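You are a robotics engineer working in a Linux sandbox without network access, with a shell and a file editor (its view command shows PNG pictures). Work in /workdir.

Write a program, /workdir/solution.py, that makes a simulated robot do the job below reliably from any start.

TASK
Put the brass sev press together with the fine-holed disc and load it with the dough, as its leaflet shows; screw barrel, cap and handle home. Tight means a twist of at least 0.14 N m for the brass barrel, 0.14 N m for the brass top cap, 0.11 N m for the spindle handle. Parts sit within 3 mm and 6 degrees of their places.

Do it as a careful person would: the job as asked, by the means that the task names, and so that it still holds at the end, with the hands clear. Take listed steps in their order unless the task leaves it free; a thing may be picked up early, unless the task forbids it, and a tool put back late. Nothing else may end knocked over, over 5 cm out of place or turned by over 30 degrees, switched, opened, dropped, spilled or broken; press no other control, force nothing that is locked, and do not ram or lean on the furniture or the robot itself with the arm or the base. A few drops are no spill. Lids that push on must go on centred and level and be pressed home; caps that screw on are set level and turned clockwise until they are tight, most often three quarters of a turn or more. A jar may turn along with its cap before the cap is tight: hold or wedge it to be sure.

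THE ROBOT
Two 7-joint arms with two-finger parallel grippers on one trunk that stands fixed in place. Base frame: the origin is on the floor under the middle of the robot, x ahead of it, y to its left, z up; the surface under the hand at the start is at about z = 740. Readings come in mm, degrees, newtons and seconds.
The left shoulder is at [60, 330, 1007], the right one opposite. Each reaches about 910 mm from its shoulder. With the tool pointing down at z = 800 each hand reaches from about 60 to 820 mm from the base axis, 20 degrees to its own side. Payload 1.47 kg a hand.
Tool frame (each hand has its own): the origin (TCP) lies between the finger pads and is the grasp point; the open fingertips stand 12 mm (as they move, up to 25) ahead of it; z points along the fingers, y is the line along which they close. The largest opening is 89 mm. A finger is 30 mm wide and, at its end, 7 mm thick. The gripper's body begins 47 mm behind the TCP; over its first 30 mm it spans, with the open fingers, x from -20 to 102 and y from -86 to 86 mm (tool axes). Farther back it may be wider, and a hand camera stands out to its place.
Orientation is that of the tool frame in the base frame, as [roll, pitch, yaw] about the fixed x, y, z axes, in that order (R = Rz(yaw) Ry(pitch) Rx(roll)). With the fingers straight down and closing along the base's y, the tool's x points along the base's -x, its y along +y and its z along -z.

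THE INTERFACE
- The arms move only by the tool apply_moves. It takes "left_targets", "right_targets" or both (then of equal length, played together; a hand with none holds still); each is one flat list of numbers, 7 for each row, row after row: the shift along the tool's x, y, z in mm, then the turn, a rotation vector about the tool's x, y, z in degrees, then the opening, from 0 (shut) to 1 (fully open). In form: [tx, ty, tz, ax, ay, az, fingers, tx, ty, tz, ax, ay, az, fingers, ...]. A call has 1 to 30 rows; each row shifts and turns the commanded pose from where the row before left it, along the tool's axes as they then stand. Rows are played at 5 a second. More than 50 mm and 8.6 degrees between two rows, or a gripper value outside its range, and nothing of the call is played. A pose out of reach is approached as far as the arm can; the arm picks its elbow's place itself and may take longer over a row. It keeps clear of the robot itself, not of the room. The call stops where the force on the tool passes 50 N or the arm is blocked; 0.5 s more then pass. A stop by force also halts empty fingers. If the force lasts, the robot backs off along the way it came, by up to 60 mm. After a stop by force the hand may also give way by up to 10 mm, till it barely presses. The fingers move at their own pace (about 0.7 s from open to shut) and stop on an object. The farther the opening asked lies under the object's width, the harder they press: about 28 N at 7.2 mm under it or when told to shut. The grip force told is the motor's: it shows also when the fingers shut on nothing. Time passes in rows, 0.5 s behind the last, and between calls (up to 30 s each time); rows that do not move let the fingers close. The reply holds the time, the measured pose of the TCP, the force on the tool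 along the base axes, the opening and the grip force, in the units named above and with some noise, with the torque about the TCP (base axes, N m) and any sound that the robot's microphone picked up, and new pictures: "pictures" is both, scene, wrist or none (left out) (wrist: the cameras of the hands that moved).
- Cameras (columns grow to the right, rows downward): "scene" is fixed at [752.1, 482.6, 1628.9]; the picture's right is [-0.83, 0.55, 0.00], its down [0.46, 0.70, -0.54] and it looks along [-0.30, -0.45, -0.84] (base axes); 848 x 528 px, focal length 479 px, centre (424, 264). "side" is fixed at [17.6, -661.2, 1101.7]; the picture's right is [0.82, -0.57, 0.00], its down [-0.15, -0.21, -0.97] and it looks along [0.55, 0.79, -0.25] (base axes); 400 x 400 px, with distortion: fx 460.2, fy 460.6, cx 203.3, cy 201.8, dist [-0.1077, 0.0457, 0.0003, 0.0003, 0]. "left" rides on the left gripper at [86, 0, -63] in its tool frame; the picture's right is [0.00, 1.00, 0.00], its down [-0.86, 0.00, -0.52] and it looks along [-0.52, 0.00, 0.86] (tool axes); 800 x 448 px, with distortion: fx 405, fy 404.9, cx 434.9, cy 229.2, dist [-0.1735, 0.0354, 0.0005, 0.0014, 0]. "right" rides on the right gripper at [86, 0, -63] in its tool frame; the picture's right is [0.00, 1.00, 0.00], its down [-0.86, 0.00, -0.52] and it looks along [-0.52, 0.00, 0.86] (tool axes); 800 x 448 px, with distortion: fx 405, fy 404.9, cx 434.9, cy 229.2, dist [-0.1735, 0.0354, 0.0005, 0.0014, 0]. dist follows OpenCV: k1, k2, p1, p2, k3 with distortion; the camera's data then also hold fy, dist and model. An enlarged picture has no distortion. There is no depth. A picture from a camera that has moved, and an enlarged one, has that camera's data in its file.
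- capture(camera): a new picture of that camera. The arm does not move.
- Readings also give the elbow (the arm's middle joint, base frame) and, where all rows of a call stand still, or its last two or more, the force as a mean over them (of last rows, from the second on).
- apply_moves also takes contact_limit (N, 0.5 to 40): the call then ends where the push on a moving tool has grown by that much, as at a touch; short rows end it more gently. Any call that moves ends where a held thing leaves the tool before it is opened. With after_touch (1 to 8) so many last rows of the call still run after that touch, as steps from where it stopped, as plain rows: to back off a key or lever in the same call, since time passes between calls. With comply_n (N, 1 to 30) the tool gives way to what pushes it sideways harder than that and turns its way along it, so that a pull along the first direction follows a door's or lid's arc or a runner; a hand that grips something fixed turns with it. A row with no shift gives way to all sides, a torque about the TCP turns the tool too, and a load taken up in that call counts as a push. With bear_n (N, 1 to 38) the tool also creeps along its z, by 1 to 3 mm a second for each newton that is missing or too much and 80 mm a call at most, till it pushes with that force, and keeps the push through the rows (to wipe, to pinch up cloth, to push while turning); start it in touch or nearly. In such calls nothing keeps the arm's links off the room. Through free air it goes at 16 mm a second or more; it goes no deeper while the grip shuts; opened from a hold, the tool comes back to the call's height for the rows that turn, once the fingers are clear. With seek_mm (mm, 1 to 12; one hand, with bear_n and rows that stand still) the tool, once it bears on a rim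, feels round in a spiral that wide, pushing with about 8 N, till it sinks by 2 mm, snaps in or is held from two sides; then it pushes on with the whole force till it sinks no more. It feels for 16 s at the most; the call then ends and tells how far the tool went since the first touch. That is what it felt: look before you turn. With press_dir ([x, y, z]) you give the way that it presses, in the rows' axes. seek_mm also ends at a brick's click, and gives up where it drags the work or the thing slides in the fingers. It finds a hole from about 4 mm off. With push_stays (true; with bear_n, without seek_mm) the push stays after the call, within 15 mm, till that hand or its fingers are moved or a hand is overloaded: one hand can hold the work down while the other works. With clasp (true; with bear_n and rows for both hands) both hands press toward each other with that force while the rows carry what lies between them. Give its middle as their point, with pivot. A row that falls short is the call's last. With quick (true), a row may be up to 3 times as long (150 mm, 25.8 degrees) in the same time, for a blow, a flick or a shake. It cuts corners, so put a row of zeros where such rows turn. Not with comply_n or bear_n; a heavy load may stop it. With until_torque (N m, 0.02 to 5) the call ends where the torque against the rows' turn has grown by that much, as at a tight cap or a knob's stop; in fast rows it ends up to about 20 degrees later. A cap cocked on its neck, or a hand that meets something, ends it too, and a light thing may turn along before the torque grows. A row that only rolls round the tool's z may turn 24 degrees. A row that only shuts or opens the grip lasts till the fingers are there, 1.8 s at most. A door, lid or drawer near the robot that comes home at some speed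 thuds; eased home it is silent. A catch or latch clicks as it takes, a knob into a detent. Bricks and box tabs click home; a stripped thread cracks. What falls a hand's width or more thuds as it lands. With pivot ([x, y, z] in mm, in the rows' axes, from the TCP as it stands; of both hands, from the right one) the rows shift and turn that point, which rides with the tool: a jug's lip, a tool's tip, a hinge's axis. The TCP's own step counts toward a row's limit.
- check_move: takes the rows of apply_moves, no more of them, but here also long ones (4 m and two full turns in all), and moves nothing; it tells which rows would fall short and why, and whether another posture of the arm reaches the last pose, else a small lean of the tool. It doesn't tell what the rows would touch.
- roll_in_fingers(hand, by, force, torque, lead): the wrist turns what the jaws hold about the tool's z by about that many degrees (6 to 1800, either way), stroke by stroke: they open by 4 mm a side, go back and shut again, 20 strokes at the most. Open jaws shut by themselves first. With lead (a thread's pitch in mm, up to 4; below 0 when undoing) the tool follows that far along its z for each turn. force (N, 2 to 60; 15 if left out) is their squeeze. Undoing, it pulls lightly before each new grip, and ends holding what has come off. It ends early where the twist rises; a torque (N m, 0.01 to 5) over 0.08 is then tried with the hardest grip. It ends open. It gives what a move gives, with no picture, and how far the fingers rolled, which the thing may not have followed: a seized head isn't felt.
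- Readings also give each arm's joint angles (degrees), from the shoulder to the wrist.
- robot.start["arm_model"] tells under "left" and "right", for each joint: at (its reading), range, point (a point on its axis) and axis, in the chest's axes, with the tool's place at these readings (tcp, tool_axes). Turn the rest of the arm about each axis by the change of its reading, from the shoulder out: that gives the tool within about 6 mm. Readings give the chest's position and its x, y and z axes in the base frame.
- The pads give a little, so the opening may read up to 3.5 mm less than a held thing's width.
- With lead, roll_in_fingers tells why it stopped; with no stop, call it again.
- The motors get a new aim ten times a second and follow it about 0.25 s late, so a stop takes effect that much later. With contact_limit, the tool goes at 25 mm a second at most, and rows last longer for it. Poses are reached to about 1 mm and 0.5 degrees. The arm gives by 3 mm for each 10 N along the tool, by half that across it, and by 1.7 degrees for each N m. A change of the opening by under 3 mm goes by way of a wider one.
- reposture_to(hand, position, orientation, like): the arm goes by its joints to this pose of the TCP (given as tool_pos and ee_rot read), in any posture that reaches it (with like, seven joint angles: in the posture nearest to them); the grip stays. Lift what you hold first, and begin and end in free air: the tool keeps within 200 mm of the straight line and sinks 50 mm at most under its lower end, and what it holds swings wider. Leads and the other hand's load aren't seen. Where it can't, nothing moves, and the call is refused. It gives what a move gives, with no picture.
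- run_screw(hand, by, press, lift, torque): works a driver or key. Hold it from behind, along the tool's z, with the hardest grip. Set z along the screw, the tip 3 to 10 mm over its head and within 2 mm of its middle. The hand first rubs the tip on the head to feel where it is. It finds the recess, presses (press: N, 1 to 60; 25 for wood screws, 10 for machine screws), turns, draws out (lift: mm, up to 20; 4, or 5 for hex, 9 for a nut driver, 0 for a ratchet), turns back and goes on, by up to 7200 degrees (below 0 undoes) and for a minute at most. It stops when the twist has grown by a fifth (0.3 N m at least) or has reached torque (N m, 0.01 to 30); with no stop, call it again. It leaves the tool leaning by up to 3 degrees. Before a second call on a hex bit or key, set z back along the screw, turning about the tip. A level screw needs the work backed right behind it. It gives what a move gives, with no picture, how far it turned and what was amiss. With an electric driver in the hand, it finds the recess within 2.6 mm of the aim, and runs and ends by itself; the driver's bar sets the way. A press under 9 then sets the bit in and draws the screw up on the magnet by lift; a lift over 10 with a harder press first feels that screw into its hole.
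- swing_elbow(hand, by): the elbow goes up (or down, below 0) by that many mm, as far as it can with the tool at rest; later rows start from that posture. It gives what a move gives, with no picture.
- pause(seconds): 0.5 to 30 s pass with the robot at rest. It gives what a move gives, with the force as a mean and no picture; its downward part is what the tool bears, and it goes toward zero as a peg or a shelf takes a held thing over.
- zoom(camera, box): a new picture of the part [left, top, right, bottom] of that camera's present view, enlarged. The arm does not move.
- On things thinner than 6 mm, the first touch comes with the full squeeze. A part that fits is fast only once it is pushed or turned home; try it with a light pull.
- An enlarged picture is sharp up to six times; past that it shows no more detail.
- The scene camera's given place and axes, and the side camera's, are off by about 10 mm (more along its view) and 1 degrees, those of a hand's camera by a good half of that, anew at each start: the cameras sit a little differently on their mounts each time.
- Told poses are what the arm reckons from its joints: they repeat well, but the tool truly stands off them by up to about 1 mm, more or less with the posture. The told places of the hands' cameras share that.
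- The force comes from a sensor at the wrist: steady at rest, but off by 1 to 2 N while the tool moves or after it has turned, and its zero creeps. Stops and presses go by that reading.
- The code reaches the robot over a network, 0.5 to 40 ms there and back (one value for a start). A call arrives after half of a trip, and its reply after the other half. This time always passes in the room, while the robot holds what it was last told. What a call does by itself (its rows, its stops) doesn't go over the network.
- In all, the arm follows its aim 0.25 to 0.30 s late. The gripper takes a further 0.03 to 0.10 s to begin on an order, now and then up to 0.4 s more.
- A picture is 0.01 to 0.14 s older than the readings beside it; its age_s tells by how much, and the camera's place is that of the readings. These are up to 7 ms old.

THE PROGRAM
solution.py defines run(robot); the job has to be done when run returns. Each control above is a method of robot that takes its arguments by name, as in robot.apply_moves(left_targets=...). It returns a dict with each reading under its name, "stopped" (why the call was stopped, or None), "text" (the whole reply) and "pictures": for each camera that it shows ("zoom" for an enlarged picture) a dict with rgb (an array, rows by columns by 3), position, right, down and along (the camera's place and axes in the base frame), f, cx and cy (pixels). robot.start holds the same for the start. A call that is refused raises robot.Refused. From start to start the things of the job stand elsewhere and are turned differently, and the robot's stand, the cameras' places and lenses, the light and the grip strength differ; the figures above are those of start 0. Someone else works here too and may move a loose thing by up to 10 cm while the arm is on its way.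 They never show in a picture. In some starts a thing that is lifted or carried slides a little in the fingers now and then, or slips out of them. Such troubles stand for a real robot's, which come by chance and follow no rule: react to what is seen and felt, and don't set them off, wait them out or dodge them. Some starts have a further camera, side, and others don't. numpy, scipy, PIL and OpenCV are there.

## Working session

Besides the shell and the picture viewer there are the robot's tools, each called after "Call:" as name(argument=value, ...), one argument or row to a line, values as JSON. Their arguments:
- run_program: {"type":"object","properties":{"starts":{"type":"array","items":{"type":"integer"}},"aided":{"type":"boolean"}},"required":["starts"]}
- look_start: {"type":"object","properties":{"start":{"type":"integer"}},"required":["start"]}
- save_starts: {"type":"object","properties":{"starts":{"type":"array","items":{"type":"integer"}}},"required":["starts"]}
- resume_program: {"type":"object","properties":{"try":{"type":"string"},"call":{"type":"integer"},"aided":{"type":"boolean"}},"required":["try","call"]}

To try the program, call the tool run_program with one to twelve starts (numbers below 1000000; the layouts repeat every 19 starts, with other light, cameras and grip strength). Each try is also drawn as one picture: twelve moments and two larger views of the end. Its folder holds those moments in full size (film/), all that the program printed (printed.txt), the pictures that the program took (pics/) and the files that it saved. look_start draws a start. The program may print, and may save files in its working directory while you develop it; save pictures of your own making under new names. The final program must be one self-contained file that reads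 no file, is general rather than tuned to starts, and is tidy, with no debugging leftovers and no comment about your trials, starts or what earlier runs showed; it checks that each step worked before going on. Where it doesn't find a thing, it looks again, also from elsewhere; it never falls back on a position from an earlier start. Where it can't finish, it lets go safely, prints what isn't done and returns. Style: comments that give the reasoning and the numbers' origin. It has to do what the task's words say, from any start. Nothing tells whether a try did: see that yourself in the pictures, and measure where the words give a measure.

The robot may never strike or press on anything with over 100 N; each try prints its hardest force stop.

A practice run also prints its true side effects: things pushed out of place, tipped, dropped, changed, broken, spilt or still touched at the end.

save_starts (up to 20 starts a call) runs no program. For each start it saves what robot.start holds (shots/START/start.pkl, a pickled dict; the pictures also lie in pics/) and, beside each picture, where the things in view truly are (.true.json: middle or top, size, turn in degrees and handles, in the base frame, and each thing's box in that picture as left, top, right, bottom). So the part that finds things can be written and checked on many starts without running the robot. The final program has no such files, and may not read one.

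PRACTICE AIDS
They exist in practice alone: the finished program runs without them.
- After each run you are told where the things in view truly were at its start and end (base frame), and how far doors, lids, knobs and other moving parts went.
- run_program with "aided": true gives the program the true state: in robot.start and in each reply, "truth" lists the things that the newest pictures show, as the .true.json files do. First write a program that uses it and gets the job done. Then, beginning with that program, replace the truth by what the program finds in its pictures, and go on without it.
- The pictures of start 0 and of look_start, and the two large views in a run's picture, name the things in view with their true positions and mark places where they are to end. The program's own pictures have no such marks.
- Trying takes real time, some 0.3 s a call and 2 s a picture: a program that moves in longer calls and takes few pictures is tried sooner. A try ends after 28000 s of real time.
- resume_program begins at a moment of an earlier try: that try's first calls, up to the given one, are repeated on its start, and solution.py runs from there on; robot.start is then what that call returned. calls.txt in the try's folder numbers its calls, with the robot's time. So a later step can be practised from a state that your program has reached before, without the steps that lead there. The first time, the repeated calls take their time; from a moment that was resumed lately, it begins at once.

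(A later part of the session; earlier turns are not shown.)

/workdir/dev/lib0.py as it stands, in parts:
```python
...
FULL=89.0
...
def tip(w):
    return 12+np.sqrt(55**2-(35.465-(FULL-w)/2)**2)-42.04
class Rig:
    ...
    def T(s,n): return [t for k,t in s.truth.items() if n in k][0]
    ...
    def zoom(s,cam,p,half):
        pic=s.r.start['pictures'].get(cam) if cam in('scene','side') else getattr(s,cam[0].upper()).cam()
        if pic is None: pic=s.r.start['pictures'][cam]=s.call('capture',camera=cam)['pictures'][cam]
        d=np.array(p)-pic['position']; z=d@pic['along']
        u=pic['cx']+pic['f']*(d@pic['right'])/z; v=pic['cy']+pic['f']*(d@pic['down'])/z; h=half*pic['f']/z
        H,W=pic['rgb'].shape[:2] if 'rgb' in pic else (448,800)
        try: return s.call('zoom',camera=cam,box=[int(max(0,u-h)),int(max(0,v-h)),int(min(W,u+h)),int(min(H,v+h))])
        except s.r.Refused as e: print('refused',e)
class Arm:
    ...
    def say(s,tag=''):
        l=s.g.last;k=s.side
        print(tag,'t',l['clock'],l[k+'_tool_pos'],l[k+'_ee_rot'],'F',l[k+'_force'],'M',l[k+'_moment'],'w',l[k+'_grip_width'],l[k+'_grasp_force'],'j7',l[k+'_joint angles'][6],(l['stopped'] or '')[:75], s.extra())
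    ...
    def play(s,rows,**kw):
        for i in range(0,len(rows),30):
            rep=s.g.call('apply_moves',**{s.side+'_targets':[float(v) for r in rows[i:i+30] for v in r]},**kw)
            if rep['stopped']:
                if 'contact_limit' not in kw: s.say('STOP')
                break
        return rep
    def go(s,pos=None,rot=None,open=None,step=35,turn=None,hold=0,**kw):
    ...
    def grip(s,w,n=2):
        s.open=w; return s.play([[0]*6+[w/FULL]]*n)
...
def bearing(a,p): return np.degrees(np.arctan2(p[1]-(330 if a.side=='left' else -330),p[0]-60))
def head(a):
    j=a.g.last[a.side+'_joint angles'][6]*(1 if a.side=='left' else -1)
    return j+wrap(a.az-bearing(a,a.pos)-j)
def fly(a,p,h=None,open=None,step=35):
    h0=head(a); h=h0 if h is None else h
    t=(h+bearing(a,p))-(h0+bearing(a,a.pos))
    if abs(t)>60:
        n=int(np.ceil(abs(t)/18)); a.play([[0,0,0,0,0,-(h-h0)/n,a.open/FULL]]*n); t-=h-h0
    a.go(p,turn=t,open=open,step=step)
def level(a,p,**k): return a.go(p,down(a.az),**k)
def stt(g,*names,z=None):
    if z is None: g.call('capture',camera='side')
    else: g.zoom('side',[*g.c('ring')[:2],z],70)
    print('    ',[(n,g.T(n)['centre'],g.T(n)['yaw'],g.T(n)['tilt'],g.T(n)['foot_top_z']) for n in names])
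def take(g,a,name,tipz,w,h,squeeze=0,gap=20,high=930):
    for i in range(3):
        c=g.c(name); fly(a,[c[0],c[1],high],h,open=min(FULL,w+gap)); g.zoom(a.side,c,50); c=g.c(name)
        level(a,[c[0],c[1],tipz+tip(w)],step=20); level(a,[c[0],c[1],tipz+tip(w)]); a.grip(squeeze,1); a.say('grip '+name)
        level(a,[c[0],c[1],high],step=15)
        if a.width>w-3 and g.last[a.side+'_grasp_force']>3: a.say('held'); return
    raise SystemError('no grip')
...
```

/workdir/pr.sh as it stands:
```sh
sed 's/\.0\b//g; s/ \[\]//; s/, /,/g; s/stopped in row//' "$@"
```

```bash
cd /workdir; head -c -2000 runs/009_start8/printed.txt | sh pr.sh | cut -c1-190
```

```text
grip fine t 10.8 [485,349.8,784.2] [-179.9,0.1,-117.4] F [-0.4,-0.2,0] M [0.04,-0.05,0] w 48.3 8.8 j7 -94.7 
held t 12.8 [485.7,349.8,880] [-179.9,0.1,-117.4] F [-0.2,0.2,-0.8] M [-0.02,-0.04,-0.01] w 48.3 8.5 j7 -109 
     [('fine',[472,95,788],-122,1,[787,790])]
     [('fine',[472,95,773],-122,0,[772,774]),('ring',[472,95,775],142,0,[764,786])]
grip barrel t 28.5 [604.9,227.9,856.7] [179.9,-0.2,119.4] F [-0.4,-0.4,0] M [0.08,-0.09,-0.01] w 50 21.5 j7 92.5 
held t 30 [604.9,228,930.4] [180,0.2,119.4] F [-0.5,-0.3,-3.1] M [0.03,-0.08,0] w 50 21.6 j7 94.6 
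     [('barrel',[471,94,837],80,0,[790,885])]
touch t 36.9 [471.1,95.1,885.4] [180,-0.2,100.7] F [0.1,-0.6,-3] M [-0.05,-0.07,-0.01] w 50 21.6 j7 88.4  15 (left hand): the force on the tool changed by as much as 
     [('barrel',[471,95,826],80,0,[779,874]),('ring',[471,95,775],142,0,[764,786])]
bear t 38.3 [473,95,881.5] [-179.9,0.1,100.7] F [-8.5,0.4,25.5] M [0,0.34,0.01] w 50 21.7 j7 88.2 
turn t 43.2 [476.1,95.8,880.1] [-180,0.3,-163.4] F [-5.2,4.8,26.1] M [0.17,0.21,0.03] w 50 21.8 j7 -142.9 
     [('barrel',[476,96,825],176,0,[777,872]),('ring',[476,96,775],137,0,[764,786])]
eased t 45.2 [475.8,95.8,880.2] [-180,0.4,-163.5] F [3.3,0.3,6.2] M [-0.05,-0.04,0.03] w 50 21.8 j7 -142.6 
bear t 54.2 [476.3,96.2,879.8] [-179.9,0.5,100.5] F [-9.8,1.5,29.3] M [0,0.32,-0.03] w 50 21.6 j7 92.3 
turn t 59.1 [477.6,94.6,878.8] [-179.9,0,-163.5] F [-7.4,4.1,28.4] M [0.44,0.3,0.05] w 49.7 21.2 j7 -140.7 
     [('barrel',[479,95,823],-84,0,[776,871]),('ring',[479,95,775],138,0,[764,786])]
eased t 61.1 [477.4,94.7,878.8] [-179.9,0.2,-163.5] F [-0.8,0.5,10.5] M [0.19,0.1,0.01] w 49.7 21.4 j7 -140.3 
bear t 69.9 [480.8,94.1,878.7] [-179.8,0,100.4] F [-10.3,2.7,29.4] M [0.06,0.35,0] w 49.7 21.3 j7 102.7 
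STOP t 74.2 [484,93.4,877.8] [180,-0.2,-106.6] F [-1.3,0.7,1.1] M [0.05,0.03,0] w 49.1 21 j7 -83.9  18 (left hand): the torque grew by the amount asked; the com
turn t 74.2 [484,93.4,877.8] [180,-0.2,-106.6] F [-1.3,0.7,1.1] M [0.05,0.03,0] w 49.1 21 j7 -83.9  18 (left hand): the torque grew by the amount asked; the com
     [('barrel',[484,93,822],65,0,[775,870]),('ring',[484,93,775],127,0,[764,786])]
more t 75.8 [487.9,92.2,877.6] [179.9,-0.7,-109.2] F [-10.7,6.2,36.5] M [0.31,0.58,0.11] w 49.1 21.1 j7 -87.6 
     [('barrel',[488,92,822],62,0,[775,870]),('ring',[487,92,775],124,0,[764,786])]
more t 77.6 [488.5,91.6,877.4] [-179.9,-0.6,-112] F [-7.4,4.9,35.2] M [0.39,0.63,0.22] w 49.7 22 j7 -90.2 
     [('barrel',[488,92,822],61,0,[775,870]),('ring',[488,92,775],123,0,[764,786])]
eased t 79.8 [488.5,91.7,877.5] [-179.9,-0.7,-112.2] F [-0.2,0.3,18] M [0.23,0.37,0.12] w 49.7 21.3 j7 -90.2 
grip dough t 91.6 [348.3,-153,822.3] [179.9,-0.2,151.7] F [-0.3,-0.2,0.2] M [0.04,-0.06,-0.01] w 38.9 4.5 j7 -115.2 
held t 94.1 [347.4,-152.9,970.1] [179.8,-0.2,151.7] F [-0.1,0,-0.8] M [0.01,-0.04,-0.01] w 38.9 3.7 j7 -111.3 
     [('dough',[489,92,906],-128,0,[875,936])]
dough in t 101 [487.7,93.2,894.2] [179.9,0.3,164.6] F [0.8,-0.1,-0.4] M [-0.01,0.09,0.01] w 38.9 4.3 j7 -125.4 
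     [('dough',[491,90,804],-120,0,[774,834])]
grip piston t 108.7 [473,-64.8,790.3] [179.8,-0.2,152.6] F [0,0.2,0.3] M [-0.06,0.02,0] w 14 21.3 j7 -128.9 
held t 111.3 [474.9,-65.1,941.1] [-179.7,-0.1,152.5] F [-0.1,0.2,-1.1] M [-0.03,-0.02,0.01] w 14 21.7 j7 -121.9 
     [('piston',[489,92,886],137,0,[873,898])]
piston in t 119.6 [488.2,92.2,874.5] [-179.9,0.1,164.5] F [0.3,-0.7,0.4] M [0.04,0.03,0] w 14 22 j7 -125.9  22 (right hand): the force on the tool changed by as much as
     [('piston',[489,92,847],137,0,[834,860]),('dough',[491,90,804],-120,0,[774,835])]
open t 125.2 [488.2,92.1,874.5] [-179.9,0.1,164.5] F [-0.1,-1.1,0.1] M [0.09,-0.01,0.01] w 14 0.1 j7 -125.9 
     [('piston',[490,92,920],137,0,[907,932])]
STOP t 130.8 [588.1,-51.8,877] [179.3,0.4,158] F [0.6,-1.2,1] M [-0.2,0.1,-0.03] w 15.9 0.1 j7 -137.8  8 (right hand): the force on the tool passed its limit at 76 ['stops so far: 1,the hard
STOP t 131.9 [588.9,-51.2,876.6] [179.2,0.6,158] F [-3,-2.3,3.6] M [-0.1,0.32,0.01] w 16.5 0.1 j7 -137.5  3 (right hand): the force on the tool passed its limit at 57 ['stops so far: 2,the h
grip cap t 132.8 [589.7,-50.7,876.5] [179,0.8,158.1] F [-0.5,-0.4,2.3] M [-0.1,0.01,0.01] w 14.3 22.2 j7 -137.6  ['stops so far: 2,the hardest at 76 N']
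STOP t 137.6 [584.1,-53.3,863.4] [179.3,0.5,157.3] F [-2.5,-0.5,2.5] M [0.01,-0.06,0.03] w 86.7 8.1 j7 -136.8  7 (right hand): the force on the tool passed its limit at 54 ['stops so far: 3,
STOP t 138.3 [588.6,-54.7,881.8] [178.5,1,157.1] F [-0.4,-1.7,4.8] M [-0.07,0.04,0] w 43.2 0.7 j7 -136.3  1 (right hand): the held thing left the tool; the commanded  ['stops so far: 3,the h
grip cap t 139.8 [590.9,-56.4,889.1] [178.7,1.2,156.9] F [-2.8,-5.5,15.2] M [-0.37,0.28,0.01] w 10 22.1 j7 -136.1  ['stops so far: 3,the hardest at 76 N']
grip cap t 146.9 [582.6,-46.9,794.2] [179.9,-0.2,158.8] F [0,-0.3,-0.1] M [0.01,-0.05,0] w 21.6 21.5 j7 -138.2  ['stops so far: 3,the hardest at 76 N']
held t 149.4 [580.6,-46.4,939.7] [-179.8,0.1,158.8] F [-0.1,0.2,-1.6] M [-0.03,-0.03,0] w 21.6 22.1 j7 -135.1  ['stops so far: 3,the hardest at 76 N']
     [('cap',[488,92,887],0,0,[874,900])]
touch t 157.9 [488.5,92,893.8] [179.7,-0.1,174.5] F [0,0.1,-1.2] M [-0.02,0,0] w 21.6 21.8 j7 -133.7  ['stops so far: 3,the hardest at 76 N']
     [('cap',[488,92,863],0,0,[849,876]),('ring',[671,2,770],0,92,[729,810])]
seek t 170.5 [487.6,92.7,813.7] [179.7,-0.1,174.5] F [-0.2,0.3,-1.2] M [-0.04,-0.03,0] w 21.6 21.5 j7 -134  ['stops so far: 3,the hardest at 76 N']
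     [('cap',[487,93,783],0,0,[769,796]),('ring',[671,2,770],0,92,[729,810])]
bear t 171.9 [489.7,94.5,805.5] [179.7,0.1,174.8] F [-5.2,-5.4,21.9] M [-0.38,0.2,0.03] w 21.3 22.2 j7 -134.1  ['stops so far: 3,the hardest at 76 N']
STOP t 173.2 [495.2,94.1,805.7] [179.7,0.1,149.6] F [-0.7,0.3,0.8] M [-0.08,0.12,-0.03] w 20.8 22.3 j7 -110.8  3 (right hand): the torque grew by the amount asked; the com ['stops so far: 3,
turn t 173.2 [495.2,94.1,805.7] [179.7,0.1,149.6] F [-0.7,0.3,0.8] M [-0.08,0.12,-0.03] w 20.8 22.3 j7 -110.8  3 (right hand): the torque grew by the amount asked; the com ['stops so far: 3,
     [('cap',[494,95,777],-29,0,[764,790]),('ring',[671,2,770],0,92,[729,810])]
     [('cap',[495,95,777],-29,0,[764,790])]
grip spindle t 182.6 [534.8,-159.4,856.6] [179.7,0.2,89.9] F [-0.2,1,0.5] M [-0.02,-0.03,-0.02] w 15.9 22.1 j7 -77  ['stops so far: 3,the hardest at 76 N']
held t 185.4 [535.8,-160.6,1020.8] [-179.8,0,90] F [-0.2,0.2,-0.6] M [-0.02,-0.07,-0.02] w 15.9 22.1 j7 -72.6  ['stops so far: 3,the hardest at 76 N']
     [('spindle',[657,-15,957],-23,0,[905,1010])]
touch t 203.2 [669.2,4.6,960.2] [179.7,0.2,157.2] F [-0.1,-0.3,-0.6] M [0.04,-0.01,0] w 15.9 22.2 j7 -128.8  ['stops so far: 3,the hardest at 76 N']
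     [('spindle',[670,4,906],-23,0,[853,958]),('ring',[671,2,770],0,92,[729,810])]
seek t 223.8 [669.4,2.2,903.2] [179,0.5,157.2] F [1,0.6,6.9] M [0.06,-0.07,0.01] w 15.9 22 j7 -128.7  ['the right tool went since the first touch: [-0.5,-1.9,-2.1]','stops so far: 3,the hard
     [('spindle',[671,3,850],-19,1,[798,903]),('ring',[672,1,769],-1,91,[729,809])]
bear t 225.2 [669.3,2.1,903] [178.9,0.7,157.1] F [-0.1,-0.4,13.8] M [-0.06,0,-0.01] w 15.9 21.4 j7 -128.6  ['stops so far: 3,the hardest at 76 N']
turn t 230.2 [669.7,1.5,902.6] [-179.1,0.9,-106.6] F [0.5,-0.3,14.2] M [-0.03,-0.07,0.01] w 15.9 22 j7 124.1  ['stops so far: 3,the hardest at 76 N']
     [('spindle',[671,2,850],78,1,[798,903]),('ring',[672,1,769],-2,90,[729,809])]
eased t 231.3 [669.6,1.5,902.6] [-179.2,0.9,-106.5] F [0.9,0.3,10.9] M [0.08,-0.12,-0.01] w 15.9 21.7 j7 124.1  ['stops so far: 3,the hardest at 76 N']
bear t 240.3 [671.9,1.3,882.2] [-179.7,0,157.4] F [0.1,-0.1,0.7] M [0.01,0.03,0] w 0 17.6 j7 -127.2  ['stops so far: 3,the hardest at 76 N']
turn t 245.2 [675.4,0,822.9] [-179.1,0.2,-107.2] F [-0.1,-3.4,14.1] M [-0.06,0.02,-0.01] w 0 16.2 j7 123.8  ['stops so far: 3,the hardest at 76 N']
     [('spindle',[710,172,787],-89,148,[738,837]),('ring',[673,2,769],-1,91,[730,809])]
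eased t 246.4 [674.9,0.1,822.9] [-179.4,0.2,-107] F [0.8,-2,10.3] M [-0.03,-0.02,-0.02] w 0 16.5 j7 123.7  ['stops so far: 3,the hardest at 76 N']
bear t 255.4 [675,2.1,822.8] [179.6,0.1,157.4] F [-0.8,-1.4,7.5] M [0.01,0.14,0.03] w 0 15.7 j7 -125.1  ['stops so far: 3,the hardest at 76 N']
turn t 261.4 [678.4,0,822.5] [-179,0.5,-106.6] F [1.3,-3.4,14.4] M [-0.1,0,0.08] w 0 17.7 j7 124.4  ['stops so far: 3,the hardest at 76 N']
     [('spindle',[710,172,787],-89,148,[738,837]),('ring',[668,3,770],0,92,[728,811])]
eased t 262.6 [676.4,0.5,822.7] [-179.5,0.4,-106.8] F [0.6,-3.3,11.9] M [-0.13,0.01,0] w 0 17.7 j7 124.6  ['stops so far: 3,the hardest at 76 N']
bear t 271.3 [669.7,3.2,823.6] [179.8,0.4,157.4] F [-0.4,-1.4,9.7] M [-0.05,0.16,0.03] w 0 15.8 j7 -122.9  ['stops so far: 3,the hardest at 76 N']
turn t 276.7 [672,0.3,821.9] [-179.5,0.3,-106.7] F [-0.7,-5.2,14.2] M [0.04,-0.01,0.06] w 0 17.8 j7 125.1  ['stops so far: 3,the hardest at 76 N']
     [('spindle',[711,172,787],-89,147,[738,836]),('ring',[670,19,769],-5,91,[729,810])]
eased t 277.9 [671.3,0.5,822.2] [-179.3,0.3,-106.9] F [0.5,-3.6,9.8] M [0.05,-0.04,-0.01] w 0 17.4 j7 125.3  ['stops so far: 3,the hardest at 76 N']
bear t 286.4 [671.8,18.6,822.9] [179.6,0.1,157.4] F [-1,-2.2,10.8] M [0,0.21,0.04] w 0 18.1 j7 -121.9  ['stops so far: 3,the hardest at 76 N']
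turn t 291.8 [673.1,18.2,822.6] [-179.3,0.3,-106.5] F [0,-2,13.8] M [0.03,0.01,-0.01] w 0 16.2 j7 128.1  ['stops so far: 3,the hardest at 76 N']
     [('spindle',[711,172,787],-89,147,[738,836]),('ring',[671,26,770],-4,92,[730,809])]
eased t 292.9 [672.1,18.3,823] [-179.5,0.1,-106.6] F [0,-1.7,11] M [0,0.06,0] w 0 16.2 j7 128.4  ['stops so far: 3,the hardest at 76 N']
bear t 301.9 [672.9,26.1,823.6] [179.8,0.4,157.5] F [-0.5,-1.7,10.7] M [-0.03,0.09,0.01] w 0 15.6 j7 -121.2  ['stops so far: 3,the hardest at 76 N']
turn t 307.2 [674.5,25.2,822.7] [-179,0.2,-106.8] F [-0.3,-5.2,15] M [-0.04,0.03,0] w 0 17.5 j7 130  ['stops so far: 3,the hardest at 76 N']
     [('spindle',[711,172,787],-89,147,[738,836]),('ring',[670,27,769],-5,91,[730,809])]
eased t 308.4 [674,25.3,822.8] [-179.3,0.1,-106.6] F [1.2,-1.3,10.3] M [-0.07,-0.01,-0.02] w 0 17.9 j7 129.9  ['stops so far: 3,the hardest at 76 N']
bear t 317 [671.6,26.1,823] [179.5,0,157.3] F [-1.3,-1.4,10.2] M [0,0.19,0.04] w 0 15.5 j7 -120.5  ['stops so far: 3,the hardest at 76 N']
turn t 322.5 [674.4,25.1,822.3] [-179.2,0.8,-106.6] F [0.8,-3.6,14.3] M [0.17,-0.05,0.02] w 0 17.4 j7 129.9  ['stops so far: 3,the hardest at 76 N']
     [('spindle',[711,172,787],-89,147,[738,836]),('ring',[672,40,769],-5,91,[729,810])]
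eased t 323.6 [673.1,25.2,822.8] [-179.4,0.7,-106.8] F [0.8,-2.4,10.2] M [0.08,-0.04,-0.04] w 0 18.3 j7 130.1  ['stops so far: 3,the hardest at 76 N']
bear t 332.6 [673.3,40.1,822.9] [179.7,-0.2,157.5] F [-1.1,-1.4,9.7] M [0.07,0.18,0.04] w 0 16 j7 -122  ['stops so far: 3,the hardest at 76 N']
turn t 338 [676.1,38.7,822.5] [-179.7,0.5,-106.8] F [0.6,-3.3,15.1] M [0,0.01,0.08] w 0 17.7 j7 132.2  ['stops so far: 3,the hardest at 76 N']
     [('spindle',[711,173,786],-90,146,[738,835]),('ring',[668,46,770],-7,92,[728,811])]
eased t 339.1 [675.6,38.8,822.6] [-179.5,0.4,-106.9] F [0.5,-3.4,12.5] M [0,0.04,0.05] w 0 17.8 j7 132.3  ['stops so far: 3,the hardest at 76 N']
bear t 347.9 [670.5,45.1,823.4] [179.4,0.2,157.3] F [-0.5,-2.2,10.2] M [0.03,0.14,0.02] w 0 16 j7 -120.9  ['stops so far: 3,the hardest at 76 N']
turn t 353.6 [671.5,44.8,822.3] [-179.3,0.6,-106.7] F [0,-2.3,13.1] M [0.02,-0.02,0.02] w 0 18.3 j7 132.3  ['stops so far: 3,the hardest at 76 N']
     [('spindle',[712,182,786],-85,146,[738,835]),('ring',[665,52,770],-9,92,[728,812])]
eased t 354.8 [671,44.9,822.5] [-179.1,0.7,-106.7] F [
```

```bash
cd /workdir; cat dev/lib0.py - > solution.py <<'E'
def run(robot):
    g=Rig(robot); L,R=g.L,g.R
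    fly(R,[330,-380,1060],130)
    log=[]
    def probe(a,x,y,z,h):
        fly(a,[x,y,930],h,open=20); level(a,[x,y,z+32]); level(a,[x,y,z+20],step=1.5,contact_limit=3)
        d=np.array([x-60,y-(330 if a.side=='left' else -330),0]); d=d/np.linalg.norm(d); t=np.cross([0,0,1],d)
        a.play([[0]*6+[20/89]]*2)
        for s in ([0,0,-2]-.8*d,[0,0,-3]-1.2*d,[0,0,-3]-1.2*d,.7*t,-1.4*t,.7*t,.7*d,-1.4*d,.7*d,[0,0,4]+1.6*d,[0,0,3]+1.2*d):
            b={k:v for k,v in g.last.items() if k.startswith(a.side)}
            a.play([[*(a.rot.T@s),0,0,0,20/89]]+[[0]*6+[20/89]]*2)
            e={k:v for k,v in g.last.items() if k.startswith(a.side)}
            log.append((a.side,np.array(s),b,e))
        level(a,[x,y,930])
    probe(L,330,250,750,0); probe(L,580,360,750,100); probe(L,350,20,750,-60); probe(L,590,60,750,60)
    fly(L,[330,400,1060],-100)
    probe(R,350,150,750,60); probe(R,400,-60,750,0)
    pickle.dump((robot.start['arm_model'],log),open('comp.pkl','wb'))
E
```

```text
(no output)
```

Call:
run_program(
  starts=[8],
)

```text
start 8: the program ran to its end; ended at 149 s after 105 calls; force stops 0; side effects: none; picture: runs/010_start8/film.png
truly, at the start (base frame, mm): brass foot ring middle [472.0, 95.0, 775.0], turned 142.0 degrees; fine-holed disc middle [485.0, 350.0, 763.0], turned -90.0 degrees; gram dough roll middle [348.0, -153.0, 780.0], turned -141.0 degrees; brass piston middle [474.0, -65.0, 762.0], turned 125.0 degrees; brass barrel middle [605.0, 228.0, 797.0], turned 99.0 degrees; brass top cap middle [579.0, -56.0, 763.0], turned -19.0 degrees; spindle handle middle [535.0, -160.0, 802.0], turned -90.0 degrees; slotted disc middle [440.0, 260.0, 763.0], turned -90.0 degrees; blue board middle [465.0, 100.0, 760.0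], turned -90.0 degrees; star disc middle [395.0, 350.0, 763.0], turned -90.0 degrees; saffron napkin middle [533.0, -412.0, 760.0], its own corners [[623.0, -338.0, 741.0], [514.0, -367.0, 741.0], [464.0, -400.0, 741.0], [583.0, -479.0, 744.0]], 23% lying open; sev press leaflet middle [777.0, 215.0, 873.0], turned -93.0 degrees
truly, at the end (base frame, mm): brass foot ring middle [472.0, 95.0, 775.0], turned 142.0 degrees; fine-holed disc middle [485.0, 350.0, 763.0], turned -90.0 degrees; gram dough roll middle [348.0, -153.0, 780.0], turned -141.0 degrees; brass piston middle [474.0, -65.0, 762.0], turned 125.0 degrees; brass barrel middle [605.0, 228.0, 797.0], turned 99.0 degrees; brass top cap middle [579.0, -56.0, 763.0], turned -19.0 degrees; spindle handle middle [535.0, -160.0, 802.0], turned -90.0 degrees; blue board middle [465.0, 100.0, 760.0], turned -90.0 degrees; star disc middle [395.0, 350.0, 763.0], turned -90.0 degrees; slotted disc middle [440.0, 260.0, 763.0], turned -90.0 degrees; saffron napkin middle [533.0, -412.0, 760.0], its own corners [[623.0, -338.0, 741.0], [514.0, -367.0, 741.0], [464.0, -400.0, 741.0], [583.0, -479.0, 744.0]], 23% lying open
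```

```bash
cd /workdir; cat > dev/fitc.py <<'E'
import pickle,glob,numpy as np
from scipy.spatial.transform import Rotation as Rot
from scipy.optimize import nnls
np.set_printoptions(precision=2,suppress=True,linewidth=160)
am,log=pickle.load(open(glob.glob('runs/010_start8/**/comp.pkl',recursive=True)[0],'rb'))
def jac(m,q):
    R=np.eye(3);t=np.zeros(3);ax=[];pt=[]
    for a,p,d in zip(m['axis'],m['point'],np.radians(np.array(q)-m['at'])):
        a=np.array(a);p=np.array(p)
        ax.append(R@a);pt.append(R@p+t)
        r=Rot.from_rotvec(a*d).as_matrix(); t=t+R@(p-r@p); R=R@r
    tcp=R@m['tcp']+t
    return np.array([np.r_[np.cross(a,tcp-p)/1000,a] for a,p in zip(ax,pt)]).T
A=[];B=[]
for s,d,b,e in log:
    J=jac(am[s],b[s+'_joint angles'])
    dW=np.r_[np.array(e[s+'_force'])-b[s+'_force'],np.array(e[s+'_moment'])-b[s+'_moment']]
    dx=np.array(e[s+'_tool_pos'])-b[s+'_tool_pos']-d
    A.append(J[:3]*(J.T@dW)); B.append(dx)
c,_=nnls(np.vstack(A),np.hstack(B)); print(c,'mrad/Nm rms',np.std(np.vstack(A)@c-np.hstack(B)))
for i in list(range(11,22)):
    s,d,b,e=log[i]; print(d,B[i],A[i]@c,e[s+'_force'],e[s+'_moment'],e[s+'_ee_rot'])
for i in range(2,len(log),11):
    s,d,b,e=log[i]; J=jac(am[s],b[s+'_joint angles']); print(e[s+'_tool_pos'],e[s+'_force'],e[s+'_joint angles'],(J[:3]*c@J[:3].T).ravel())
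E
python3 dev/fitc.py
```

```text
[    0.       2.56     1.38     0.37     0.       1.25 65580.66] mrad/Nm rms 0.5025067982551727
[-0.8  -0.05 -2.  ] [0.7  0.05 2.  ] [1.18 0.17 2.19] [0.2, 0.3, 2.9] [0.03, 0.03, -0.01] [179.7, 0.0, 103.2]
[-1.2  -0.07 -3.  ] [1.   0.07 2.9 ] [ 1.54 -0.33  2.97] [-0.1, -0.4, 7.3] [0.02, 0.1, -0.01] [179.6, 0.0, 103.2]
[-1.2  -0.07 -3.  ] [ 1.   -0.03  2.9 ] [1.41 0.19 2.98] [-1.2, -0.1, 12.2] [0.02, 0.2, -0.03] [179.5, 0.0, 103.2]
[-0.04  0.7   0.  ] [-0.06 -0.7   0.  ] [ 0.26 -0.56  0.17] [-0.5, -1.1, 12.0] [0.03, 0.17, 0.01] [179.4, 0.1, 103.2]
[ 0.08 -1.4  -0.  ] [-0.08  1.4   0.  ] [-0.24  1.15  0.02] [-1.5, 1.1, 12.6] [0.02, 0.18, -0.05] [179.5, 0.0, 103.2]
[-0.04  0.7   0.  ] [ 0.04 -0.7   0.  ] [ 0.09 -0.56 -0.1 ] [-1.1, 0.1, 12.2] [0.01, 0.16, -0.01] [179.5, 0.0, 103.2]
[0.7  0.04 0.  ] [-0.1   0.06  0.1 ] [-0.05 -0.11  0.03] [-1.5, -0.2, 12.6] [0.0, 0.23, -0.02] [179.6, 0.0, 103.2]
[-1.4  -0.08 -0.  ] [0.7  0.08 0.2 ] [ 0.11 -0.13 -0.02] [-0.8, -0.4, 12.1] [0.06, 0.18, 0.0] [179.5, 0.1, 103.2]
[0.7  0.04 0.  ] [-0.6  -0.04  0.  ] [-0.05  0.28  0.  ] [-0.9, 0.1, 12.1] [0.07, 0.15, -0.02] [179.5, 0.1, 103.2]
[1.6  0.09 4.  ] [-1.    0.11 -3.9 ] [-1.85 -0.26 -3.85] [0.1, -0.2, 6.1] [0.0, 0.08, 0.02] [179.7, 0.1, 103.2]
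[1.2  0.07 3.  ] [-1.7  -0.17 -3.  ] [-1.15  0.54 -2.2 ] [1.2, 0.7, 2.3] [0.03, -0.02, -0.03] [179.8, 0.1, 103.2]
[329.7, 249.6, 775.1] [-4.2, 1.2, 21.3] [45.8, -12.4, -33.6, 166.7, -16.6, 24.4, 11.6] [ 0.23 -0.1   0.17 -0.1   0.16 -0.13  0.17 -0.13  0.19]
[580.0, 359.6, 775.2] [-1.2, -0.1, 12.2] [8.0, 26.3, -11.6, 117.0, 8.4, 36.9, 94.0] [ 0.29 -0.02  0.38 -0.02  0.45 -0.    0.38 -0.    0.73]
[351.0, 20.4, 775.3] [-1.8, 1.9, 16.2] [23.0, 13.2, 22.9, 138.5, -10.7, 29.4, -52.1] [ 0.34  0.01  0.25  0.01  0.27 -0.17  0.25 -0.17  0.43]
[590.3, 60.4, 775.4] [0.8, -0.4, 10.0] [11.3, 39.0, 18.5, 97.1, -16.1, 46.0, 69.9] [ 0.32  0.1   0.38  0.1   0.46 -0.17  0.38 -0.17  0.92]
[350.3, 149.4, 775.2] [0.0, -0.8, 11.2] [56.7, 31.9, 2.3, 106.9, -2.0, 41.0, -59.0] [ 0.44 -0.09  0.22 -0.09  0.34  0.35  0.22  0.35  0.86]
[399.9, -59.9, 775.1] [-1.4, -2.6, 16.0] [52.7, 13.9, -13.7, 136.5, 6.4, 30.0, -4.3] [ 0.29 -0.01  0.23 -0.01  0.34  0.24  0.23  0.24  0.5 ]
```

```bash
cd /workdir; cat >> dev/fitc.py <<'E'
print('-----')
A=[];B=[]
for k in range(0,len(log),11):
    cum=np.zeros(3);AA=[];BB=[]
    for s,d,b,e in log[k:k+11]:
        cum=cum+d
        J=jac(am[s],b[s+'_joint angles'])[:,:6]
        W=np.r_[e[s+'_force'],e[s+'_moment']]
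        r=(Rot.from_euler('xyz',e[s+'_ee_rot'],degrees=True)*Rot.from_euler('xyz',log[k][2][s+'_ee_rot'],degrees=True).inv()).as_rotvec()*1000
        w=np.array([1,1,1,.15,.15,.15])
        AA.append(J*(J.T@W)*w[:,None]); BB.append(np.r_[np.array(e[s+'_tool_pos'])-cum,r]*w)
    AA=np.array(AA);BB=np.array(BB)
    A+=list(AA-AA.mean(0));B+=list(BB-BB.mean(0))
c,_=nnls(np.vstack(A),np.hstack(B)); print(c,'mrad/Nm rms',np.std(np.vstack(A)@c-np.hstack(B)))
for i in range(2,len(log),11):
    s,d,b,e=log[i]; J=jac(am[s],b[s+'_joint angles'])[:,:6]; print(e[s+'_tool_pos'],e[s+'_force'],(J[:3]*c@J[:3].T).ravel(), (J[3:]*c@J[2]))
E
python3 dev/fitc.py | sed -n '/-----/,$p'
```

```text
-----
[0.   2.39 1.6  0.46 7.88 0.  ] mrad/Nm rms 0.4224280366200603
[329.7, 249.6, 775.1] [-4.2, 1.2, 21.3] [ 0.19 -0.07  0.16 -0.07  0.16 -0.12  0.16 -0.12  0.18] [-0.44 -0.54 -0.03]
[580.0, 359.6, 775.2] [-1.2, -0.1, 12.2] [ 0.23 -0.04  0.35 -0.04  0.58  0.    0.35  0.    0.69] [-0.13 -1.38  0.05]
[351.0, 20.4, 775.3] [-1.8, 1.9, 16.2] [ 0.36  0.08  0.23  0.08  0.26 -0.15  0.23 -0.15  0.41] [-0.48 -0.95 -0.05]
[590.3, 60.4, 775.4] [0.8, -0.4, 10.0] [ 0.34  0.22  0.34  0.22  0.58 -0.17  0.34 -0.17  0.87] [-0.44 -1.48 -0.09]
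[350.3, 149.4, 775.2] [0.0, -0.8, 11.2] [ 0.55 -0.19  0.2  -0.19  0.34  0.33  0.2   0.33  0.81] [ 1.27 -0.82  0.01]
[399.9, -59.9, 775.1] [-1.4, -2.6, 16.0] [ 0.27 -0.07  0.21 -0.07  0.36  0.22  0.21  0.22  0.47] [ 0.89 -0.73 -0.03]
```

```bash
cd /workdir; awk '$2>100 && $2<120' runs/009_start8/calls.txt | tr '\n' ';'
cat >> dev/lib0.py <<'E'
def pdir(a):
    v=a.pos-[60,330 if a.side=='left' else -330,1007]; r=np.hypot(v[0],v[1])
    d=np.array([v[0]/r*v[2],v[1]/r*v[2],-r]); return [float(x) for x in a.rot.T@d/np.linalg.norm(d)]
def screw(g,a,name,w,z,bear,torque,n=8):
    for i in range(n):
        h=head(a); k=min(26,int((h+140)/12))
        r=a.play([[0]*7]*4+[[0,0,0,0,0,12,0]]*k,bear_n=bear,until_torque=torque,press_dir=pdir(a),push_stays=True); a.say('turn')
        stt(g,name,'ring')
        if r['stopped']: return
        a.play([[0]*7]*2,bear_n=2,press_dir=pdir(a)); 
        if i==0: a.say('ease')
        c=g.c('ring'); p=[c[0],c[1],g.T(name)['foot_top_z'][1]+z+tip(w)]
        assert g.T(name)['tilt']<10
        a.grip(min(89,w+14),1); 
        if name=='spindle': level(a,np.array(p)+[0,0,28]); a.play([[0,0,0,0,0,-22.5,a.open/FULL]]*8)
        else: level(a,p); a.play([[0,0,0,0,0,-22,a.open/FULL]]*int((140-head(a))/22))
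        level(a,p,step=10); a.grip(0,1)
def more(g,a,name,n,bear=36):
    for k in range(n):
        a.play([[0]*7]*4+[[0,0,0,0,0,1,0]]*6+[[0]*7]*2,bear_n=bear,push_stays=True,press_dir=pdir(a)); a.say('more');stt(g,name,'ring')
    a.play([[0]*7]*2,bear_n=2,press_dir=pdir(a)); a.say('ease')
E
cat dev/lib0.py - > solution.py <<'E'
def run(robot):
    g=Rig(robot); L,R=g.L,g.R
    stt(g,'ring','piston'); ring=g.c('ring')
    take(g,R,'piston',769,14,120,high=940)
    fly(R,[*ring[:2],940]); level(R,[*ring[:2],918]);level(R,[*ring[:2],918]); stt(g,'piston',z=880); g.zoom('right',[*ring[:2],880],40)
    R.go([*ring[:2],896.5],step=2,contact_limit=4); R.say('piston in');stt(g,'piston','dough',z=880); R.grip(24,1); level(R,[*ring[:2],950],step=10); g.zoom('right',[*ring[:2],860],50); stt(g,'piston')
    take(g,R,'cap',768,21,130,high=940)
    fly(R,[*ring[:2],940]); level(R,[*ring[:2],918]);level(R,[*ring[:2],918]); stt(g,'cap',z=880); g.zoom('right',[*ring[:2],885],45)
    R.go([*ring[:2],895],step=1,contact_limit=4); R.say('touch');stt(g,'cap','ring')
    R.play([[0]*7]*5,bear_n=10,seek_mm=3,press_dir=pdir(R)); R.say('seek');stt(g,'cap','ring')
    screw(g,R,'cap',21,-8,30,.22,n=5); more(g,R,'cap',2)
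    R.grip(50,1); R.say('open'); level(R,[*ring[:2],980]); g.zoom('right',[*ring[:2],880],45); stt(g,'cap',z=880); ring=g.c('ring')
    c=g.c('spindle')
    take(g,R,'spindle',832,16,90-bearing(R,c),high=1020)
    fly(R,[*ring[:2],1020],130); level(R,[*ring[:2],995]);level(R,[*ring[:2],995]); stt(g,'spindle',z=930); g.zoom('right',[*ring[:2],920],60)
    R.go([*ring[:2],960],step=1,contact_limit=4); R.say('touch');stt(g,'spindle','ring')
    R.play([[0]*7]*5,bear_n=10,seek_mm=3,press_dir=pdir(R)); R.say('seek');stt(g,'spindle','ring')
    screw(g,R,'spindle',16,-22,18,.16,n=8); more(g,R,'spindle',1,20); more(g,R,'spindle',1,28)
    stt(g,'spindle',z=920)
E
```

```text
74 101.0 s apply_moves;75 101.9 s apply_moves;76 103.2 s apply_moves;77 103.2 s zoom;78 103.2 s capture;79 104.8 s apply_moves;80 104.8 s zoom;81 107.0 s apply_moves;82 107.8 s apply_moves;83 108.7 s apply_moves;84 111.3 s apply_moves;85 112.9 s apply_moves;86 113.8 s apply_moves;87 114.5 s apply_moves;88 114.5 s zoom;89 114.5 s zoom;90 119.6 s apply_moves;91 119.6 s zoom;
```

Call:
resume_program(
  try="009_start8",
  call=78,
  aided=true,
)

```text
start 8: the program ran to its end; ended at 378 s after 170 calls; force stops 0; side effects: press spindle is still touched; picture: runs/011_start8/film.png
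truly, at the start (base frame, mm): brass foot ring middle [472.0, 95.0, 775.0], turned 142.0 degrees; fine-holed disc middle [485.0, 350.0, 763.0], turned -90.0 degrees; gram dough roll middle [348.0, -153.0, 780.0], turned -141.0 degrees; brass piston middle [474.0, -65.0, 762.0], turned 125.0 degrees; brass barrel middle [605.0, 228.0, 797.0], turned 99.0 degrees; brass top cap middle [579.0, -56.0, 763.0], turned -19.0 degrees; spindle handle middle [535.0, -160.0, 802.0], turned -90.0 degrees; slotted disc middle [440.0, 260.0, 763.0], turned -90.0 degrees; blue board middle [465.0, 100.0, 760.0], turned -90.0 degrees; star disc middle [395.0, 350.0, 763.0], turned -90.0 degrees; saffron napkin middle [533.0, -412.0, 760.0], its own corners [[623.0, -338.0, 741.0], [514.0, -367.0, 741.0], [464.0, -400.0, 741.0], [583.0, -479.0, 744.0]], 23% lying open; sev press leaflet middle [777.0, 215.0, 873.0], turned -93.0 degrees
truly, at the end (base frame, mm): brass foot ring middle [489.0, 93.0, 775.0], turned 121.0 degrees; fine-holed disc middle [489.0, 93.0, 773.0], turned -144.0 degrees; gram dough roll middle [491.0, 92.0, 804.0], turned -122.0 degrees; brass piston middle [489.0, 93.0, 847.0], turned 131.0 degrees; brass barrel middle [489.0, 93.0, 822.0], turned 59.0 degrees; brass top cap middle [489.0, 93.0, 874.0], turned -171.0 degrees; spindle handle middle [489.0, 93.0, 920.0], turned -94.0 degrees; blue board middle [466.0, 100.0, 760.0], turned -90.0 degrees; slotted disc middle [440.0, 260.0, 763.0], turned -90.0 degrees; star disc middle [395.0, 350.0, 763.0], turned -90.0 degrees; sev press leaflet middle [777.0, 215.0, 873.0], turned -93.0 degrees
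] [-179.7, 0.8, -89.5] F [-1.8, -0.9, 16.0] M [-0.03, 0.07, 0.02] w 15.9 21.8 j7 129.8  []
     [('spindle', [490.0, 92.0, 925.0], -85.0, 0, [872.0, 977.0]), ('ring', [489.0, 92.0, 775.0], 123.0, 0, [764.0, 786.0])]
turn t 301.7 [489.7, 93.0, 975.3] [-179.7, 0.8, -89.6] F [-2.5, -2.3, 17.2] M [-0.04, 0.08, 0.01] w 15.9 21.8 j7 130.7  []
     [('spindle', [490.0, 93.0, 924.0], 94.0, 0, [872.0, 976.0]), ('ring', [489.0, 92.0, 775.0], 122.0, 0, [764.0, 786.0])]
turn t 314.4 [489.3, 92.8, 975.5] [-179.7, 0.4, -89.5] F [-1.5, -2.2, 16.7] M [0.0, 0.01, 0.0] w 15.9 21.6 j7 131.1  []
     [('spindle', [489.0, 93.0, 923.0], -86.0, 0, [871.0, 975.0]), ('ring', [489.0, 92.0, 775.0], 122.0, 0, [764.0, 786.0])]
turn t 326.6 [489.5, 92.9, 974.4] [-179.7, 0.8, -89.5] F [-1.7, -2.8, 17.4] M [-0.11, 0.07, 0.0] w 15.9 22.1 j7 131.3  []
     [('spindle', [490.0, 93.0, 922.0], 94.0, 0, [870.0, 975.0]), ('ring', [489.0, 92.0, 775.0], 122.0, 0, [764.0, 786.0])]
turn t 338.4 [489.5, 93.2, 973.0] [-179.4, 0.7, -89.5] F [-2.4, -2.1, 16.7] M [0.03, 0.16, 0.01] w 15.9 22.1 j7 131.8  []
     [('spindle', [490.0, 93.0, 922.0], -85.0, 0, [869.0, 974.0]), ('ring', [489.0, 93.0, 775.0], 121.0, 0, [764.0, 786.0])]
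turn t 350.3 [489.5, 93.7, 973.0] [-179.6, 0.5, -89.8] F [-1.9, -3.1, 16.5] M [-0.05, 0.05, 0.01] w 15.9 21.3 j7 132.4  []
     [('spindle', [490.0, 94.0, 921.0], 94.0, 0, [869.0, 973.0]), ('ring', [489.0, 93.0, 775.0], 121.0, 0, [764.0, 786.0])]
turn t 362.6 [489.6, 93.2, 972.6] [-179.5, 0.8, -89.7] F [-2.9, -2.9, 16.6] M [-0.07, 0.09, 0.02] w 15.9 21.9 j7 132.3  []
     [('spindle', [490.0, 93.0, 920.0], -86.0, 0, [868.0, 972.0]), ('ring', [489.0, 93.0, 775.0], 121.0, 0, [764.0, 786.0])]
more t 373.3 [489.4, 94.0, 964.1] [179.5, -0.6, 84.4] F [-0.7, -1.2, 14.8] M [-0.02, 0.02, -0.03] w 15.7 21.5 j7 -34.2  []
     [('spindle', [489.0, 93.0, 920.0], -92.0, 0, [868.0, 972.0]), ('ring', [489.0, 93.0, 775.0], 121.0, 0, [764.0, 786.0])]
ease t 374.3 [489.0, 93.7, 964.1] [179.6, -0.5, 84.4] F [1.4, 1.4, 4.6] M [0.11, -0.14, -0.02] w 15.7 21.5 j7 -34.2  []
more t 377.2 [489.1, 93.0, 934.5] [179.1, -1.1, 78.2] F [-0.1, -1.7, 25.1] M [-0.06, -0.07, -0.05] w 12.4 21.7 j7 -27.9  []
     [('spindle', [489.0, 93.0, 920.0], -94.0, 0, [868.0, 972.0]), ('ring', [489.0, 93.0, 775.0], 121.0, 0, [764.0, 786.0])]
ease t 378.2 [489.1, 92.8, 934.5] [179.4, -0.8, 78.2] F [1.3, 0.9, 7.8] M [0.18, -0.27, -0.04] w 11.9 21.0 j7 -28.0  []
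     [('spindle', [489.0, 93.0, 920.0], -94.0, 0, [868.0, 972.0])]
```

```bash
cd /workdir; head -c -2000 runs/011_start8/printed.txt | sh pr.sh | cut -c1-170 | head -50
```

```text
     [('ring',[489,92,775],122,0,[764,786]),('piston',[474,-65,762],125,0,[750,775])]
grip piston t 108.8 [473.7,-65,793.7] [-179.9,-0.4,152.5] F [0.1,0.6,0.2] M [-0.03,-0.01,0.01] w 14 22.1 j7 -128.7 
held t 111.3 [473.6,-65,939.9] [-179.8,0.1,152.5] F [-0.4,0.3,-0.9] M [-0.03,-0.06,0.01] w 14 22 j7 -121.5 
     [('piston',[490,91,887],137,0,[875,900])]
piston in t 117.4 [489.9,93.2,896] [-179.6,-0.1,164.4] F [-1.6,-0.2,-0.3] M [-0.03,0.04,0] w 14 22.1 j7 -125.2 
     [('piston',[491,93,865],137,6,[849,881]),('dough',[492,91,805],-120,2,[774,836])]
     [('piston',[489,91,847],132,0,[834,859])]
grip cap t 126.1 [578.8,-55.9,793.4] [-180,0,157.8] F [-0.3,-0.3,0.1] M [-0.13,-0.01,0.02] w 20.8 22.2 j7 -139.3 
held t 128.6 [579.1,-55.7,939.4] [179.9,-0.1,157.7] F [0.1,0.3,-1.7] M [-0.06,0.01,0] w 20.8 21.9 j7 -136.2 
     [('cap',[489,92,888],-5,0,[875,901])]
touch t 136 [488.4,91.8,905.3] [179.9,0,174.5] F [-1.5,-1,0.3] M [-0.01,0.03,0.01] w 20.8 22 j7 -134.6  14 (right hand): the force on the tool changed by as much as
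     [('cap',[489,92,875],-5,0,[862,888]),('ring',[489,92,775],122,0,[764,786])]
seek t 153.1 [487.6,90.8,903.5] [179.6,0.2,173.9] F [1.8,1.9,4.5] M [0.1,0,0] w 20.8 22 j7 -133.2  ['the right tool went since the first touch: [-0.9,-1.1,-1.7]']
     [('cap',[488,91,875],-6,0,[862,888]),('ring',[489,92,775],122,0,[764,786])]
turn t 158.9 [488.3,90.5,902.1] [-179.5,1.1,-89.3] F [1.1,2.1,29] M [-0.3,0.31,0.03] w 20.8 22 j7 115.5 
     [('cap',[489,91,873],91,0,[860,887]),('ring',[489,92,775],122,0,[764,786])]
ease t 159.9 [488.1,90.4,902.2] [-179.8,0.6,-89.3] F [2.3,3.1,6.6] M [0.07,-0.14,-0.01] w 20.8 21.4 j7 115.9 
turn t 172.7 [488.6,91,901.8] [-179.9,0.2,-89] F [-2.8,-1.3,30.2] M [-0.25,0.31,0.02] w 21.3 22 j7 118.5 
     [('cap',[489,91,873],87,0,[860,886]),('ring',[489,91,775],122,0,[764,786])]
turn t 186.2 [488.5,91.6,901.7] [-180,0.3,-89.1] F [-3.8,-0.9,30.8] M [-0.21,0.2,0.02] w 21.6 21.9 j7 121.6 
     [('cap',[489,91,873],86,0,[860,886]),('ring',[489,92,775],122,0,[764,786])]
turn t 200.3 [488.7,91.7,901.7] [-179.9,0.3,-89] F [-3.8,-0.9,29.2] M [-0.33,0.37,0.03] w 21.6 21.8 j7 123.5 
     [('cap',[489,92,873],85,0,[860,886]),('ring',[489,92,775],122,0,[764,786])]
turn t 214.4 [488.8,92.3,901.9] [-179.9,0.3,-89.3] F [-3.7,-1.3,30.8] M [-0.29,0.19,0.02] w 21.9 21.8 j7 125.8 
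     [('cap',[489,92,873],71,0,[860,886]),('ring',[489,92,775],122,0,[764,786])]
more t 225.4 [489.3,91.5,903.1] [179.9,0.2,168.9] F [-3.4,-5.4,37.7] M [-0.38,0.46,0.03] w 21.9 21.5 j7 -117.2 
     [('cap',[489,92,875],-33,0,[862,888]),('ring',[489,92,775],122,0,[764,786])]
more t 228.4 [489.4,91.3,903.1] [179.8,0.1,162.7] F [-3.3,-3.6,37.6] M [-0.56,0.45,0.03] w 21.9 22 j7 -111.5 
     [('cap',[489,92,875],-39,0,[862,888]),('ring',[489,92,775],122,0,[764,786])]
ease t 229.3 [489.4,91.4,903.2] [-180,0,162.6] F [0,0.4,12.1] M [-0.14,-0.08,0.01] w 21.9 21.6 j7 -111.4 
open t 230.7 [489.4,91.3,903.2] [-180,0,162.6] F [-0.3,0.5,-0.1] M [-0.06,-0.03,0] w 49.7 0.1 j7 -111.4 
     [('cap',[489,92,875],-39,0,[862,888])]
grip spindle t 240.7 [535.5,-159.7,857.5] [179.9,0.1,90.2] F [-0.1,0.2,0.2] M [-0.01,-0.08,0] w 15.9 22 j7 -69.3 
held t 243.5 [534.5,-159.4,1019.9] [180,0.1,90.2] F [-0.1,0.1,-1.1] M [0,-0.05,0] w 15.9 22.1 j7 -70 
     [('spindle',[489,92,939],-6,0,[887,991])]
touch t 253.7 [488.6,91.9,982] [-179.9,0.1,174.5] F [-0.5,-0.5,-0.2] M [-0.02,0.01,0] w 15.9 22.7 j7 -125.4  14 (right hand): the force on the tool changed by as much as
     [('spindle',[489,92,927],-6,0,[874,979]),('ring',[489,91,775],122,0,[764,786])]
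seek t 270.9 [489.2,90.7,980.6] [179.8,0.2,174.1] F [-1,1.7,5.5] M [0.06,-0.06,0.01] w 15.9 21.7 j7 -124.9  ['the right tool went since the first touch: [0.4,-1.3,-1.5]']
     [('spindle',[490,91,927],-5,0,[874,979]),('ring',[489,91,775],123,0,[764,786])]
turn t 276.6 [489.1,91,975.8] [-179.6,0.5,-89.3] F [-1.7,1.7,16.5] M [-0.02,0.01,0] w 15.7 21.9 j7 128.8 
     [('spindle',[489,91,925],95,0,[873,977]),('ring',[489,91,775],123,0,[764,786])]
ease t 277.6 [489.2,90.6,975.8] [-179.8,0.4,-89.4] F [-0.7,2.4,5.4] M [0.17,-0.11,-0.02] w 15.7 21.8 j7 128.8 
turn t 288.8 [489.5,91.9,976.2] [-179.7,0.8,-89.5] F [-1.8,-0.9,16] M [-0.03,0.07,0.02] w 15.9 21.8 j7 129.8 
     [('spindle',[490,92,925],-85,0,[872,977]),('ring',[489,92,775],123,0,[764,786])]
turn t 301.7 [489.7,93,975.3] [-179.7,0.8,-89.6] F [-2.5,-2.3,17.2] M [-0.04,0.08,0.01] w 15.9 21.8 j7 130.7 
     [('spindle',[490,93,924],94,0,[872,976]),('ring',[489,92,775],122,0,[764,786])]
turn t 314.4 [489.3,92.8,975.5] [-1
```

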